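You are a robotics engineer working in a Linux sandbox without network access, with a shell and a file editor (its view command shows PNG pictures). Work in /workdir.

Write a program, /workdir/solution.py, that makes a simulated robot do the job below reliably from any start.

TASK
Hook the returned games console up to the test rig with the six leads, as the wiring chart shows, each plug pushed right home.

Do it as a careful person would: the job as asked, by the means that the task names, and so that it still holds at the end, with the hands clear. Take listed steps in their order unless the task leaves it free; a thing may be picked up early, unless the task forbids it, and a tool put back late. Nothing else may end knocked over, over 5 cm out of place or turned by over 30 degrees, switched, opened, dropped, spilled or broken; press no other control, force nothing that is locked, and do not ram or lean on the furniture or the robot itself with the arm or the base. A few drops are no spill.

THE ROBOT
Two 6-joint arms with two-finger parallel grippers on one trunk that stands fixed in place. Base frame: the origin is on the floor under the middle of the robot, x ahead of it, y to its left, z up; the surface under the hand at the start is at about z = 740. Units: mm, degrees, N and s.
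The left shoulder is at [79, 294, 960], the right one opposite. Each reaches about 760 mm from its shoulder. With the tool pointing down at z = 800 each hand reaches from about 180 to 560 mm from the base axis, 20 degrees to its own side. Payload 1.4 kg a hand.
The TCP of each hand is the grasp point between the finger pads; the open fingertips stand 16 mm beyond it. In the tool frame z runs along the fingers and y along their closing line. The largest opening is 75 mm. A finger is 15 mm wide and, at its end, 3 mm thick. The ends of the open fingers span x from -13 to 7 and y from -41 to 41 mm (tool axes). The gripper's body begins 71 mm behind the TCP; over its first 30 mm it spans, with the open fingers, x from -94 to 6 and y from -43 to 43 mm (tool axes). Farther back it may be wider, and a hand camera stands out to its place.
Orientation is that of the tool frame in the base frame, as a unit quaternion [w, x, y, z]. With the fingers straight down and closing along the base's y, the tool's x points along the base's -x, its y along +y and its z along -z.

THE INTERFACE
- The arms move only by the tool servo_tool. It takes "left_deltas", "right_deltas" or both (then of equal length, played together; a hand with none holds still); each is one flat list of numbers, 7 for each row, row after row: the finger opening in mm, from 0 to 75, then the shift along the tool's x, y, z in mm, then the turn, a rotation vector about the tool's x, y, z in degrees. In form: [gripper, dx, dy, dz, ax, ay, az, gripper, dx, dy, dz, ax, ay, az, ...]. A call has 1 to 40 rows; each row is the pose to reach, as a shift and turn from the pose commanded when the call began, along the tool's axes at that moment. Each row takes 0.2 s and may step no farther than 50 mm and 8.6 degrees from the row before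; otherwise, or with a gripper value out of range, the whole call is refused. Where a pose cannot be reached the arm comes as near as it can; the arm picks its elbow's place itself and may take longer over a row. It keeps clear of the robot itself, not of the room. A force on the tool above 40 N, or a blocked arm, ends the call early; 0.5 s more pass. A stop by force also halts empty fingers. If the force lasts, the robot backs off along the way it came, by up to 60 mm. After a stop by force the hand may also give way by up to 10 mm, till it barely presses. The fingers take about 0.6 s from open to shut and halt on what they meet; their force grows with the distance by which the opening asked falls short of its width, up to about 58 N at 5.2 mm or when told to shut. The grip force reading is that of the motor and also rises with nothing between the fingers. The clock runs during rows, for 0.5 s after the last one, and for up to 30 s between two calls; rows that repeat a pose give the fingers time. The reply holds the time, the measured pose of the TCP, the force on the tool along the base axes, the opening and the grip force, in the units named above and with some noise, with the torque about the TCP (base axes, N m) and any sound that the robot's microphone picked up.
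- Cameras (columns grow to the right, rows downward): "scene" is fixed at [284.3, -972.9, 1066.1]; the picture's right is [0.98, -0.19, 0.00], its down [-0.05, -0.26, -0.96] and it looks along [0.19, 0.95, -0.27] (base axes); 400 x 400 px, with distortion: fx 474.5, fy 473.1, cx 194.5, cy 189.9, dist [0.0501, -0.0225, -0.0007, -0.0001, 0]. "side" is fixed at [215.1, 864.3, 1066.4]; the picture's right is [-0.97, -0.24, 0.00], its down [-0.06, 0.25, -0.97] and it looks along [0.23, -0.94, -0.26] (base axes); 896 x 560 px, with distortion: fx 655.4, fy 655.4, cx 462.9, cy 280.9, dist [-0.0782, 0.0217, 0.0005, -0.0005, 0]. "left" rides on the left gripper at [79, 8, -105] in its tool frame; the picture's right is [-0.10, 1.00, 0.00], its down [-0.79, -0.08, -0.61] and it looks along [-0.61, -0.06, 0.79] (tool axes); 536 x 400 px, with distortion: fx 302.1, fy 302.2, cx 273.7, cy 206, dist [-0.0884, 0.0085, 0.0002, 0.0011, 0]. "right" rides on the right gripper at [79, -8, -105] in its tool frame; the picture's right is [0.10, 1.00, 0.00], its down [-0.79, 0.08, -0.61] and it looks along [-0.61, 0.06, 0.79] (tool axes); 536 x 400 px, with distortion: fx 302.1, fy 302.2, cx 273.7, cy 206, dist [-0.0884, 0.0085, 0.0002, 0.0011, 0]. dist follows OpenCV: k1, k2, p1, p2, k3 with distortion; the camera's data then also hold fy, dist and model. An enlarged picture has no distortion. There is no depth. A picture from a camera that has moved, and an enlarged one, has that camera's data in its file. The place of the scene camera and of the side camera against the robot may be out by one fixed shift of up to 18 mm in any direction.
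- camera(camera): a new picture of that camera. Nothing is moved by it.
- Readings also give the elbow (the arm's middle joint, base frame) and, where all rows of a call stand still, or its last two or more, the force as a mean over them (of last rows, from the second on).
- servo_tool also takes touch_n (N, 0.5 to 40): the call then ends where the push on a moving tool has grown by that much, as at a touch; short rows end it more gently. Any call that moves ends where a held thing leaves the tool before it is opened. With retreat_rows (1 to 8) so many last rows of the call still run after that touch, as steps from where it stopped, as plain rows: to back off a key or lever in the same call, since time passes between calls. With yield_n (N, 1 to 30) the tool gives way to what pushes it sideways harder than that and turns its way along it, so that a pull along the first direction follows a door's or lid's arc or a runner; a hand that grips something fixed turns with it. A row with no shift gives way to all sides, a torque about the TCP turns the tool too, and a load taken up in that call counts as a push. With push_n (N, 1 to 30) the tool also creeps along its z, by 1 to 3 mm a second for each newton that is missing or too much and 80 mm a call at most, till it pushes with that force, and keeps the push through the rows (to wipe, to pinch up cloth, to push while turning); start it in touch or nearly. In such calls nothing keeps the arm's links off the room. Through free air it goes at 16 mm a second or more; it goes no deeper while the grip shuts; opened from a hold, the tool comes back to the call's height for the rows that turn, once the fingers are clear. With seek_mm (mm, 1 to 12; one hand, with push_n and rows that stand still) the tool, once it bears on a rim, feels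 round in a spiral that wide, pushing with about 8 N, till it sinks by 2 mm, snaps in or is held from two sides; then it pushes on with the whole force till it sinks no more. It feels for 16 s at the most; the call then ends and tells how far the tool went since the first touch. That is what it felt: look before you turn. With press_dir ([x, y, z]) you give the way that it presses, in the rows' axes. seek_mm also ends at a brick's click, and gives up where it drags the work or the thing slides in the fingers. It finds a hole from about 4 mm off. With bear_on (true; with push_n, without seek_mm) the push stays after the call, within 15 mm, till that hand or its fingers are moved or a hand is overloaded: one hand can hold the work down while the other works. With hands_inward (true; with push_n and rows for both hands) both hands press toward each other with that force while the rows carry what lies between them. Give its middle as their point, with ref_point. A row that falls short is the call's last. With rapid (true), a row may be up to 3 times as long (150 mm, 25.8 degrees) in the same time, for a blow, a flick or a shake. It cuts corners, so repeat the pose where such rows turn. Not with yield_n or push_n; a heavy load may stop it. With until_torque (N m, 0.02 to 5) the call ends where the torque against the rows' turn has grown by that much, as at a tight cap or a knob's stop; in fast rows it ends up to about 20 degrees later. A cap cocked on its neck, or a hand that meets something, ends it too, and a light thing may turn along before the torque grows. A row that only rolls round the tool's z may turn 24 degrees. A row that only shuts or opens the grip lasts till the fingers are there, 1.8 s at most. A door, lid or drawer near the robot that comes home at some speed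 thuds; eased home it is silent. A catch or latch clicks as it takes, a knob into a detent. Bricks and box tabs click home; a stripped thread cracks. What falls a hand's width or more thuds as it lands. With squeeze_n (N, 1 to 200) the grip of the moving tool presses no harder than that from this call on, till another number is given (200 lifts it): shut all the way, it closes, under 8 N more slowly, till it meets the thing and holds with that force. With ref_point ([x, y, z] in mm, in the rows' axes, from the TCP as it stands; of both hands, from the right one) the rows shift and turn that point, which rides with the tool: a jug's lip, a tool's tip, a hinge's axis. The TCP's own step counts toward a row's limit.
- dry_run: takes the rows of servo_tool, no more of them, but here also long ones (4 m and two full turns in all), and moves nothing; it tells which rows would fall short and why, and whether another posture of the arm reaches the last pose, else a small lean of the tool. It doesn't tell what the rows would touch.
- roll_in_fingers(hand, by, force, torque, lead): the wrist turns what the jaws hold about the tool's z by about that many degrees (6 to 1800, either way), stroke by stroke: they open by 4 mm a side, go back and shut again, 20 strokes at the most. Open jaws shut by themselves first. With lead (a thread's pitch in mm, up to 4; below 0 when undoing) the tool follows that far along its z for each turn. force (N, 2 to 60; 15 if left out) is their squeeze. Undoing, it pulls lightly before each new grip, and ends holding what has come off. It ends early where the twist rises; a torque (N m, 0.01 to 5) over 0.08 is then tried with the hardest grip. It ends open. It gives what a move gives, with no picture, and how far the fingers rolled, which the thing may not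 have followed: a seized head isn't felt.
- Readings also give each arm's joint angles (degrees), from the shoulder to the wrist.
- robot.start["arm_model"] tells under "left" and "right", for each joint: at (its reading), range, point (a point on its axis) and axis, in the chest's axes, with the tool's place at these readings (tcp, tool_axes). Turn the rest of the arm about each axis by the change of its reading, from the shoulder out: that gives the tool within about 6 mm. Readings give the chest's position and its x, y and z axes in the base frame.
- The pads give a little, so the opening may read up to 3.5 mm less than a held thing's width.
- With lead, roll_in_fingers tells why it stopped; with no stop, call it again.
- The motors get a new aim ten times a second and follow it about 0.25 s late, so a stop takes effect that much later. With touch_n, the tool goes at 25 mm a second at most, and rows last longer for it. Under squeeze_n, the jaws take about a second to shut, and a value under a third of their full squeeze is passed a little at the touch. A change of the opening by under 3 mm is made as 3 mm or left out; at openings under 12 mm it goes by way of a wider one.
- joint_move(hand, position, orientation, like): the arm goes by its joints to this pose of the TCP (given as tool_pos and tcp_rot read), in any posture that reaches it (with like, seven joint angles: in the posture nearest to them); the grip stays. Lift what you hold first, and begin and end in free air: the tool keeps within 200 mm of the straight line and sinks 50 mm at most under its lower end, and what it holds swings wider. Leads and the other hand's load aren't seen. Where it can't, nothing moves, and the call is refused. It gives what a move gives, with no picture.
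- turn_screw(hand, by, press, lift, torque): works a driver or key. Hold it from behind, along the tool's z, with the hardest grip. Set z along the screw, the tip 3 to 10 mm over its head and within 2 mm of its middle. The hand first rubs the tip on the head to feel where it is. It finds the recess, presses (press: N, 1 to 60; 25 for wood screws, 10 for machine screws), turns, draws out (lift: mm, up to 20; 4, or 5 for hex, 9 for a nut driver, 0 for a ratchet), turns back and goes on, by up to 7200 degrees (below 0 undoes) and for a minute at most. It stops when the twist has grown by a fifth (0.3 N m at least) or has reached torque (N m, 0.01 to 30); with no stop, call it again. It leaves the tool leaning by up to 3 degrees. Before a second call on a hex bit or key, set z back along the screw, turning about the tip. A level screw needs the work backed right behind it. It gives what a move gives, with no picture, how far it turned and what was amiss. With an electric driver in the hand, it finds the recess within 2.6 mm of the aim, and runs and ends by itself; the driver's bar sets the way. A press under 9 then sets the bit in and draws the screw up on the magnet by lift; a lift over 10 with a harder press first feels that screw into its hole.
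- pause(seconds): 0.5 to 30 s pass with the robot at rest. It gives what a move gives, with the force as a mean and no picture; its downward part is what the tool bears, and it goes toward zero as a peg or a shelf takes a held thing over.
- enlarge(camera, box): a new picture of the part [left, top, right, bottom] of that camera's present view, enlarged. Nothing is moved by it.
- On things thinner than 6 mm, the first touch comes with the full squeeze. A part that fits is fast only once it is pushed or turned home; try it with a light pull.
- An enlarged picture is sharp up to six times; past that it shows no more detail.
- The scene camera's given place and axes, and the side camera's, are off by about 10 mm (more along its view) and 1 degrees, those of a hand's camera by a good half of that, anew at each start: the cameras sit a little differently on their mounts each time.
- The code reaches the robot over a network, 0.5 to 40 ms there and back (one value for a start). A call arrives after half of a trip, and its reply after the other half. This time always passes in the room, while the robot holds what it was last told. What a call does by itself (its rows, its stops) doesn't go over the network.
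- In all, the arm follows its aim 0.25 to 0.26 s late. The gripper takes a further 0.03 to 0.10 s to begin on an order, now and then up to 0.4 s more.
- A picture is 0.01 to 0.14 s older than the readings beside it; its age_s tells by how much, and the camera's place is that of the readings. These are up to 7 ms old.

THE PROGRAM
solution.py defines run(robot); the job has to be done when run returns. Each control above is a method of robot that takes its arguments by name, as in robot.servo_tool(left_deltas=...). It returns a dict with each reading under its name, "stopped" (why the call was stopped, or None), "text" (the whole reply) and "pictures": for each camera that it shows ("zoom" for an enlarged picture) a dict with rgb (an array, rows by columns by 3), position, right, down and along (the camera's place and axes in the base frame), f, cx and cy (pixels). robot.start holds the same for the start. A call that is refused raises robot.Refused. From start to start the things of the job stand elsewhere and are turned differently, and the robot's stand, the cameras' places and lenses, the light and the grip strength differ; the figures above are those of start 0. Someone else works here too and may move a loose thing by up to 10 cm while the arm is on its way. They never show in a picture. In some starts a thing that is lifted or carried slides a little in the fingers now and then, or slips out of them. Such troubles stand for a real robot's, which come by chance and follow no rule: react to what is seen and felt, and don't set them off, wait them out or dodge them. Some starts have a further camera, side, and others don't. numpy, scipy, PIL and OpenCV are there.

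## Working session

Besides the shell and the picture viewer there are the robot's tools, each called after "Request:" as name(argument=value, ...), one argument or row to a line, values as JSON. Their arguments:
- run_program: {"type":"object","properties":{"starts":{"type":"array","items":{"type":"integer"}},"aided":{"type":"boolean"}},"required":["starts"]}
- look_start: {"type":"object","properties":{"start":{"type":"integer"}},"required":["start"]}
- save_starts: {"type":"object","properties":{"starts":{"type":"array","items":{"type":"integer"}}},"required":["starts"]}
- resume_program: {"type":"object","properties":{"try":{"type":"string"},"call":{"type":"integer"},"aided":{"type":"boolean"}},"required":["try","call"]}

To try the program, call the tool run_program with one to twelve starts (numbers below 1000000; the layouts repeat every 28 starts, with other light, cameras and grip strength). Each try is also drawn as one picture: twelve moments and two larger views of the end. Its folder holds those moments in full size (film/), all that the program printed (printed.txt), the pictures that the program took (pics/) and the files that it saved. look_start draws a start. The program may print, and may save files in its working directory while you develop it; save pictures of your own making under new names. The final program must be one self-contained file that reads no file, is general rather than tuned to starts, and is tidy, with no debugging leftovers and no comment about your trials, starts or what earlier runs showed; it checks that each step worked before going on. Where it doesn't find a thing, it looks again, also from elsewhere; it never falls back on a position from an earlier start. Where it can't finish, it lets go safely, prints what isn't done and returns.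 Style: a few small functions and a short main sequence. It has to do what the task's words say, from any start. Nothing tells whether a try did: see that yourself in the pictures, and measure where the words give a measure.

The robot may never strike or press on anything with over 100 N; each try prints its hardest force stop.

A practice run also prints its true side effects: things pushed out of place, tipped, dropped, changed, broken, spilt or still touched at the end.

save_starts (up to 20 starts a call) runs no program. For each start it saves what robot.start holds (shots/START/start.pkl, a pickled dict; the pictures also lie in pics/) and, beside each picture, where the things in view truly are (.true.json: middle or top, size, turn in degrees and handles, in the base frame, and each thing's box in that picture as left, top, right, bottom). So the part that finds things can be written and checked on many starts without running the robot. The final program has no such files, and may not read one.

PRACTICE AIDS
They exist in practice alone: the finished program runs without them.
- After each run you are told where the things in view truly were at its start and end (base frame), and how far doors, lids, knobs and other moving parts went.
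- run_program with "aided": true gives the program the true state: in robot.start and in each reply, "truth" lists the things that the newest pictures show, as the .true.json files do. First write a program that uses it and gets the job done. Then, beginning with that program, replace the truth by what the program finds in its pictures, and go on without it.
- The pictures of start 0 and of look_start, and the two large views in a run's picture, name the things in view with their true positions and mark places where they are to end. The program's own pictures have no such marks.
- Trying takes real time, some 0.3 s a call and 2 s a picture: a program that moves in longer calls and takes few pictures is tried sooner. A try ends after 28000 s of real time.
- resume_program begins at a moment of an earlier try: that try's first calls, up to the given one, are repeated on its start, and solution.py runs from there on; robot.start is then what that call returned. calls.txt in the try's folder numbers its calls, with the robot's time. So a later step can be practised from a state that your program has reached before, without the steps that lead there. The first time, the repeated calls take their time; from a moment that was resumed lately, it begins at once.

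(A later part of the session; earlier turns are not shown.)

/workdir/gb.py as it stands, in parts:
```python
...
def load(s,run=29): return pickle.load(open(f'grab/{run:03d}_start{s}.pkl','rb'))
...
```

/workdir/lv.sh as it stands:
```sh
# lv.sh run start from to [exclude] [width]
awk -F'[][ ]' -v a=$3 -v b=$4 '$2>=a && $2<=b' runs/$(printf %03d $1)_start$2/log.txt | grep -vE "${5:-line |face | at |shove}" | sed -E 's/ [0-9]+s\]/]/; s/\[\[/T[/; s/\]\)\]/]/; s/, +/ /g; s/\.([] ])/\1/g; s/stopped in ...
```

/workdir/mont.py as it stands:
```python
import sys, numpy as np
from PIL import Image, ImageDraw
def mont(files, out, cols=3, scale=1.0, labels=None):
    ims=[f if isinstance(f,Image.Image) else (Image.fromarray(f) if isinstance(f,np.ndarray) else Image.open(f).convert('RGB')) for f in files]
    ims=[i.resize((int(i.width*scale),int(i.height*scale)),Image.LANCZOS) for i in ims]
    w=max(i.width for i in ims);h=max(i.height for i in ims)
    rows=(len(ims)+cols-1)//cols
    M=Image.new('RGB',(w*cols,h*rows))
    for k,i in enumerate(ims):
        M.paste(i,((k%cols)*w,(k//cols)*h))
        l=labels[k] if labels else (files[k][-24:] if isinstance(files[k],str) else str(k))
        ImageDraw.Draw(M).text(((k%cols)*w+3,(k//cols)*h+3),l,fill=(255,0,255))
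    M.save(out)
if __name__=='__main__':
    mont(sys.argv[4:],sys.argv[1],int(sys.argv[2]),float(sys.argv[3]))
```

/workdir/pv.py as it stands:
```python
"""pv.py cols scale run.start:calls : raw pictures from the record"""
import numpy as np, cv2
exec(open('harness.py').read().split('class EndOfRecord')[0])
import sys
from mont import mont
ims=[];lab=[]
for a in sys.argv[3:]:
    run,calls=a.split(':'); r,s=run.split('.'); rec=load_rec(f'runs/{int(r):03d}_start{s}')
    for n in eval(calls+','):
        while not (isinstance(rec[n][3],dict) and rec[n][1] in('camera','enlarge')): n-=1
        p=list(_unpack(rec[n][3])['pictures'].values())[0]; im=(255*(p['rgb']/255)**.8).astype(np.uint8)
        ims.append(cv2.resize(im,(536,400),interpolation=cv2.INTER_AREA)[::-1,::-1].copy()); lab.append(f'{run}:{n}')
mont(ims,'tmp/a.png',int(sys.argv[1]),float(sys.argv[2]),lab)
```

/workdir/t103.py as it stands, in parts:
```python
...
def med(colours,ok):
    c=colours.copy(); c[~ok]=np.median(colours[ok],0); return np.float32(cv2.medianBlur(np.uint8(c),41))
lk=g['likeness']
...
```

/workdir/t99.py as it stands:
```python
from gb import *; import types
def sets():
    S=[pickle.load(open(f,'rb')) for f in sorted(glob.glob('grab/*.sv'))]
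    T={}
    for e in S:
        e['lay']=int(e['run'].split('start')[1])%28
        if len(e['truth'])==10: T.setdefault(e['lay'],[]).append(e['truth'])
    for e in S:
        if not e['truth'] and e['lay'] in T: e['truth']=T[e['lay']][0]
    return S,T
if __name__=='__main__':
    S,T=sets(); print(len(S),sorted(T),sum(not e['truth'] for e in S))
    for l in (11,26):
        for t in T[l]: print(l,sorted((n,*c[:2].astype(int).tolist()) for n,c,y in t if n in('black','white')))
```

```bash
cd /workdir && sh lv.sh 43 151 440 456 'xxx' 170; sh lv.sh 43 151 1094 1110 'xxx' 170; python3 pv.py 3 1.0 43.151:447,448,450,454,1100,1101,1103,1105,1109
```

```text
[442] black [(1.2 450 236 -135) (0.72 524 44 89) (0.63 516 257 100) (0.59 539 180 -80)]
[442] try black [450.3 236.2] -135.0
[442] hold -4 (0 22 25) 18.09
[445] rolled 0.18 [2.3 4.3 -6.3 29.8 2.2 2.1] 0.29
[445] plug [459.2 243.4 748.4] -141.36 0 [-10.9 -5.1 -2.5 -0.1 2.6 -6.4] 0.18
[445] FAILED find_plug no plug is seen there
[445] try black [524 44.5] 90.0
[445] hold -4 (-12 -22 25) -8.82
[448] rolled 0.64 [-0.1 4.7 4.5 -26.5 -0.3 -3 ] 0.67
[448] plug [541.4 25.1 740.6] 97.37 -2 [-2.8 -8.5 -10.3 -2.9 -4.8 -7.7] 0.64
[448] tail 1.0 4 0.07
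[448] hold 12 (-18 180 25) -22.98
[449] line [-0.4 1.5 -0.9] [0 -0.3 -0.4 0.1 0 0.1]
[450] rolled 0.7 [6.5 6.4 9.4 -32.4 0.4 -0.5] 0.79
[450] plug [532.4 21.4 739.7] 95.51 -2 [-2.5 9.4 -0.2 0.2 1.6 -1.8] 0.7
[450] == black DC OUT [532.4 21.4] 95.51
[450] plan DC OUT 25 0
[450] CROWDED there is no room for the fingers
[451] hold 12 (-18 180 25) -12.59
[454] rolled 0.37 [-3.5 -4.2 -10.5 -34.2 -3.4 -6.2] 0.45
[454] plug [528.1 -13.5 748 ] 133.85 1 [-1.4 -6.2 -2.9 1.8 -1.1 -1.1] 0.37
[454] FAILED connect no plug is seen there
[1095] black [(0.94 429 94 -40) (0.9 486 305 55) (0.76 413 254 -120) (0.62 393 156 -75)]
[1095] try black [429.2 94.1] -40.0
[1095] hold -4 (0 0 25) 92.88
[1098] rolled 0.4 [0.1 0 -0.2 -4 -1.3 0.1] 0.43
[1098] plug [439.4 86.9 749.6] -33.09 -3 [-8.1 1.9 -1.3 -3.3 -1.9 6.9] 0.4
[1098] FAILED find_plug no plug is seen there
[1098] try black [486.7 305.3] 55.0
[1098] hold -4 (0 0 25) 27.03
[1101] rolled 0.5 [-1.2 0.7 3.7 -30.9 -2.1 -6.9] 0.77
[1101] plug [538 291.7 743.9] 103.44 0 [9 2.7 -7 -0.9 -1.4 3.4] 0.5
[1101] tail 0.85 2 0.0
[1101] hold -4 (-12 -22 25) -31.11
[1102] line [-2.3 3.3 -1.5] [0.3 0.1 -1.3 1.1 -0.1 0.7]
[1103] rolled 0.47 [0.2 1.4 0 -35.6 -0.6 -3.6] 0.56
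[1103] plug [538.2 302 743.2] 99.19 -1 [9.9 -2.6 -1.1 -0.9 -1.3 -4.3] 0.47
[1103] == black DC OUT [538.2 302 ] 99.19
[1103] plan DC OUT 25 0
[1103] hold -4 (-12 0 25) -36.1
[1103] CROWDED there is no room for the fingers
[1104] hold -4 (-12 0 25) -36.1
[1107] rolled 0.55 [1.9 0.8 -0.3 27.6 -0.8 -0.3] 0.58
[1107] plug [501.2 319.7 742.8] 57.61 6 [-0.4 3.6 -8.2 7.1 -2 7.8] 0.55
[1107] tail 1.0 2 0.09
[1107] hold -4 (0 0 25) 11.62
[1108] line [-1.8 2.8 -0.3] [0.4 0 -0.8 0.4 0.1 0.5]
[1109] rolled 0.41 [13.7 -6.2 -12.5 41.1 -2.3 0.4] 0.57
[1109] plug [500.6 317.7 750.9] 54.43 8 [-1.7 0.4 8.2 1.1 -0.5 -3.1] 0.41
[1109] FAILED connect no plug is seen there
```

View /workdir/tmp/a.png

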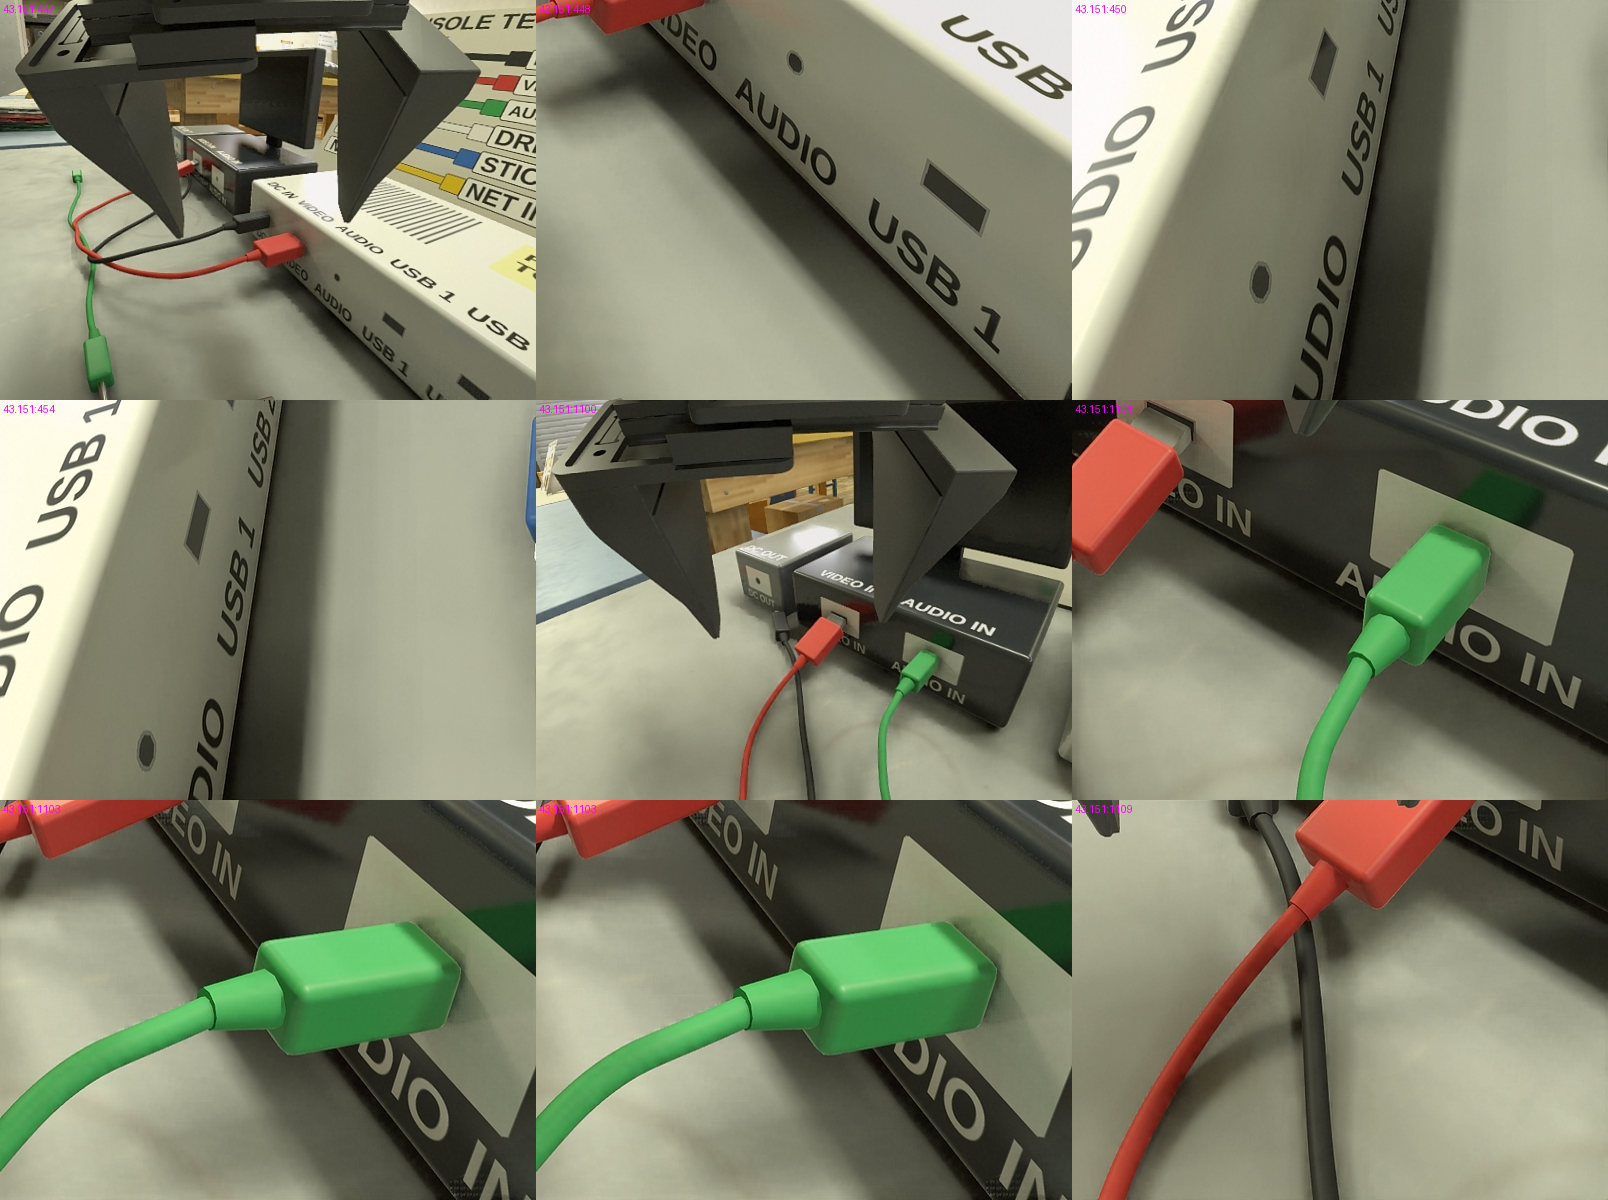

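```bash
cd /workdir && cat > tmp/vs.py <<'E'
def V7(c,s,r,L): b=med(c,s); return [lk(c,L,k*b)*(s&(r>10)) for k in(1,1.3,1.7)]
def V8(c,s,r,L):
    b=med(c,s); out=[]
    for k in (1,1.3,1.7):
        l=np.float32(lk(c,L,k*b)*s); out.append(l)
    return out
def V9(c,s,r,L):
    # the bench's colour is taken along the boxes, so that their shadow counts as bench
    c2=c.copy(); c2[~s]=np.nan
    from scipy.ndimage import median_filter
    f=c.copy(); f[~s]=np.median(c[s],0)
    b=med(c,s); b2=np.float32(median_filter(np.uint8(f),size=(61,1,1)))
    w=np.clip((30-r)/10,0,1)[...,None]; b=b*(1-w)+np.minimum(b2,b*9)*w
    return [lk(c,L,k*b)*s for k in(1,1.3)]
def V10(c,s,r,L):
    b=med(c,s); out=[]
    for k in (1,1.3):
        l=np.float32(lk(c,L,k*b)*(s&(r>12))); out.append(cv2.morphologyEx(l,cv2.MORPH_CLOSE,np.ones((7,7))))
    return out
E
export OMP_NUM_THREADS=1 OPENBLAS_NUM_THREADS=1; time timeout 575 python3 t103.py black V7 V8 V9 V10 | grep black; python3 - <<'E'
import pickle
Rs={V:pickle.load(open(f'tmp/{V}.res','rb')) for V in('V0','V4','V5','V7','V8','V9','V10')}
D={V:{r[:3]:r for r in R} for V,R in Rs.items()}
for k in D['V7']:
    if any(x[0]>=len(D[V][k][3]) for V in D for x in D[V][k][3]): print(k[0],k[1],*[[x[0] for x in D[V][k][3]] for V in D])
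E
```

```text
V7 black 39 first false 26 not top 29 missed 14
V8 black 39 first false 25 not top 28 missed 19
V9 black 39 first false 23 not top 26 missed 16
V10 black 39 first false 25 not top 28 missed 21
038_start32 793 [0, 99] [0, 99] [0, 99] [0, 99] [0, 99] [0, 99] [0, 99]
038_start33 625 [0] [0] [2] [1] [1] [0] [4]
038_start33 668 [0] [0] [2] [3] [1] [0] [1]
038_start33 707 [1] [1] [3] [3] [3] [0] [2]
038_start41 62 [0, 1] [0, 1] [0, 3] [0, 1] [0, 1] [0, 1] [0, 1]
038_start69 62 [0, 1] [0, 1] [0, 2] [0, 1] [0, 1] [0, 1] [0, 1]
039_start123 62 [2, 0] [1, 0] [4, 0] [0, 1] [0, 1] [1, 0] [1, 0]
041_start116 783 [0, 99] [0, 99] [0, 99] [0, 99] [0, 99] [0, 99] [0, 99]
041_start125 62 [0, 1] [0, 1] [0, 2] [0, 1] [0, 1] [0, 1] [0, 1]
041_start139 617 [1] [0] [1] [1] [0] [1] [0]
043_start151 1056 [99] [3] [1] [2] [5] [99] [4]
043_start151 1095 [5] [5] [0] [6] [5] [4] [5]
043_start151 1134 [3] [5] [0] [2] [2] [1] [4]
043_start151 1173 [5] [3] [0] [2] [4] [99] [8]
043_start151 1209 [5] [11] [0] [6] [3] [4] [7]
043_start151 1245 [99] [4] [0] [2] [14] [2] [6]
043_start151 1323 [12] [2] [1] [2] [3] [1] [5]
043_start151 1359 [5] [6] [1] [99] [5] [4] [6]
043_start151 1395 [3] [4] [1] [99] [2] [1] [3]
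043_start151 1431 [3] [0] [0] [2] [2] [3] [4]
043_start151 1467 [10] [4] [1] [6] [13] [3] [6]
043_start151 1503 [12] [6] [0] [7] [12] [1] [3]
043_start151 1578 [99] [2] [0] [2] [4] [10] [4]
043_start151 1614 [8] [9] [1] [6] [5] [5] [5]
043_start151 1650 [4] [5] [0] [99] [4] [1] [6]
043_start151 1686 [4] [1] [1] [2] [2] [5] [4]
043_start151 1722 [7] [5] [1] [7] [6] [5] [6]
043_start151 1758 [99] [3] [0] [4] [11] [1] [2]
043_start151 268 [10, 0] [99, 0] [7, 0] [11, 0] [5, 0] [8, 0] [5, 0]
043_start151 331 [9] [4] [1] [1] [10] [5] [2]
043_start151 370 [15] [6] [4] [8] [17] [99] [4]
043_start151 406 [9] [3] [0] [1] [10] [9] [4]
043_start151 442 [11] [6] [1] [1] [11] [7] [2]
043_start151 62 [3, 0] [1, 0] [5, 3] [1, 0] [1, 0] [1, 0] [1, 0]
043_start153 62 [0, 1] [0, 1] [0, 3] [0, 1] [0, 1] [0, 1] [0, 1]
real	4m6.716s
user	8m2.535s
sys	0m1.907s
```

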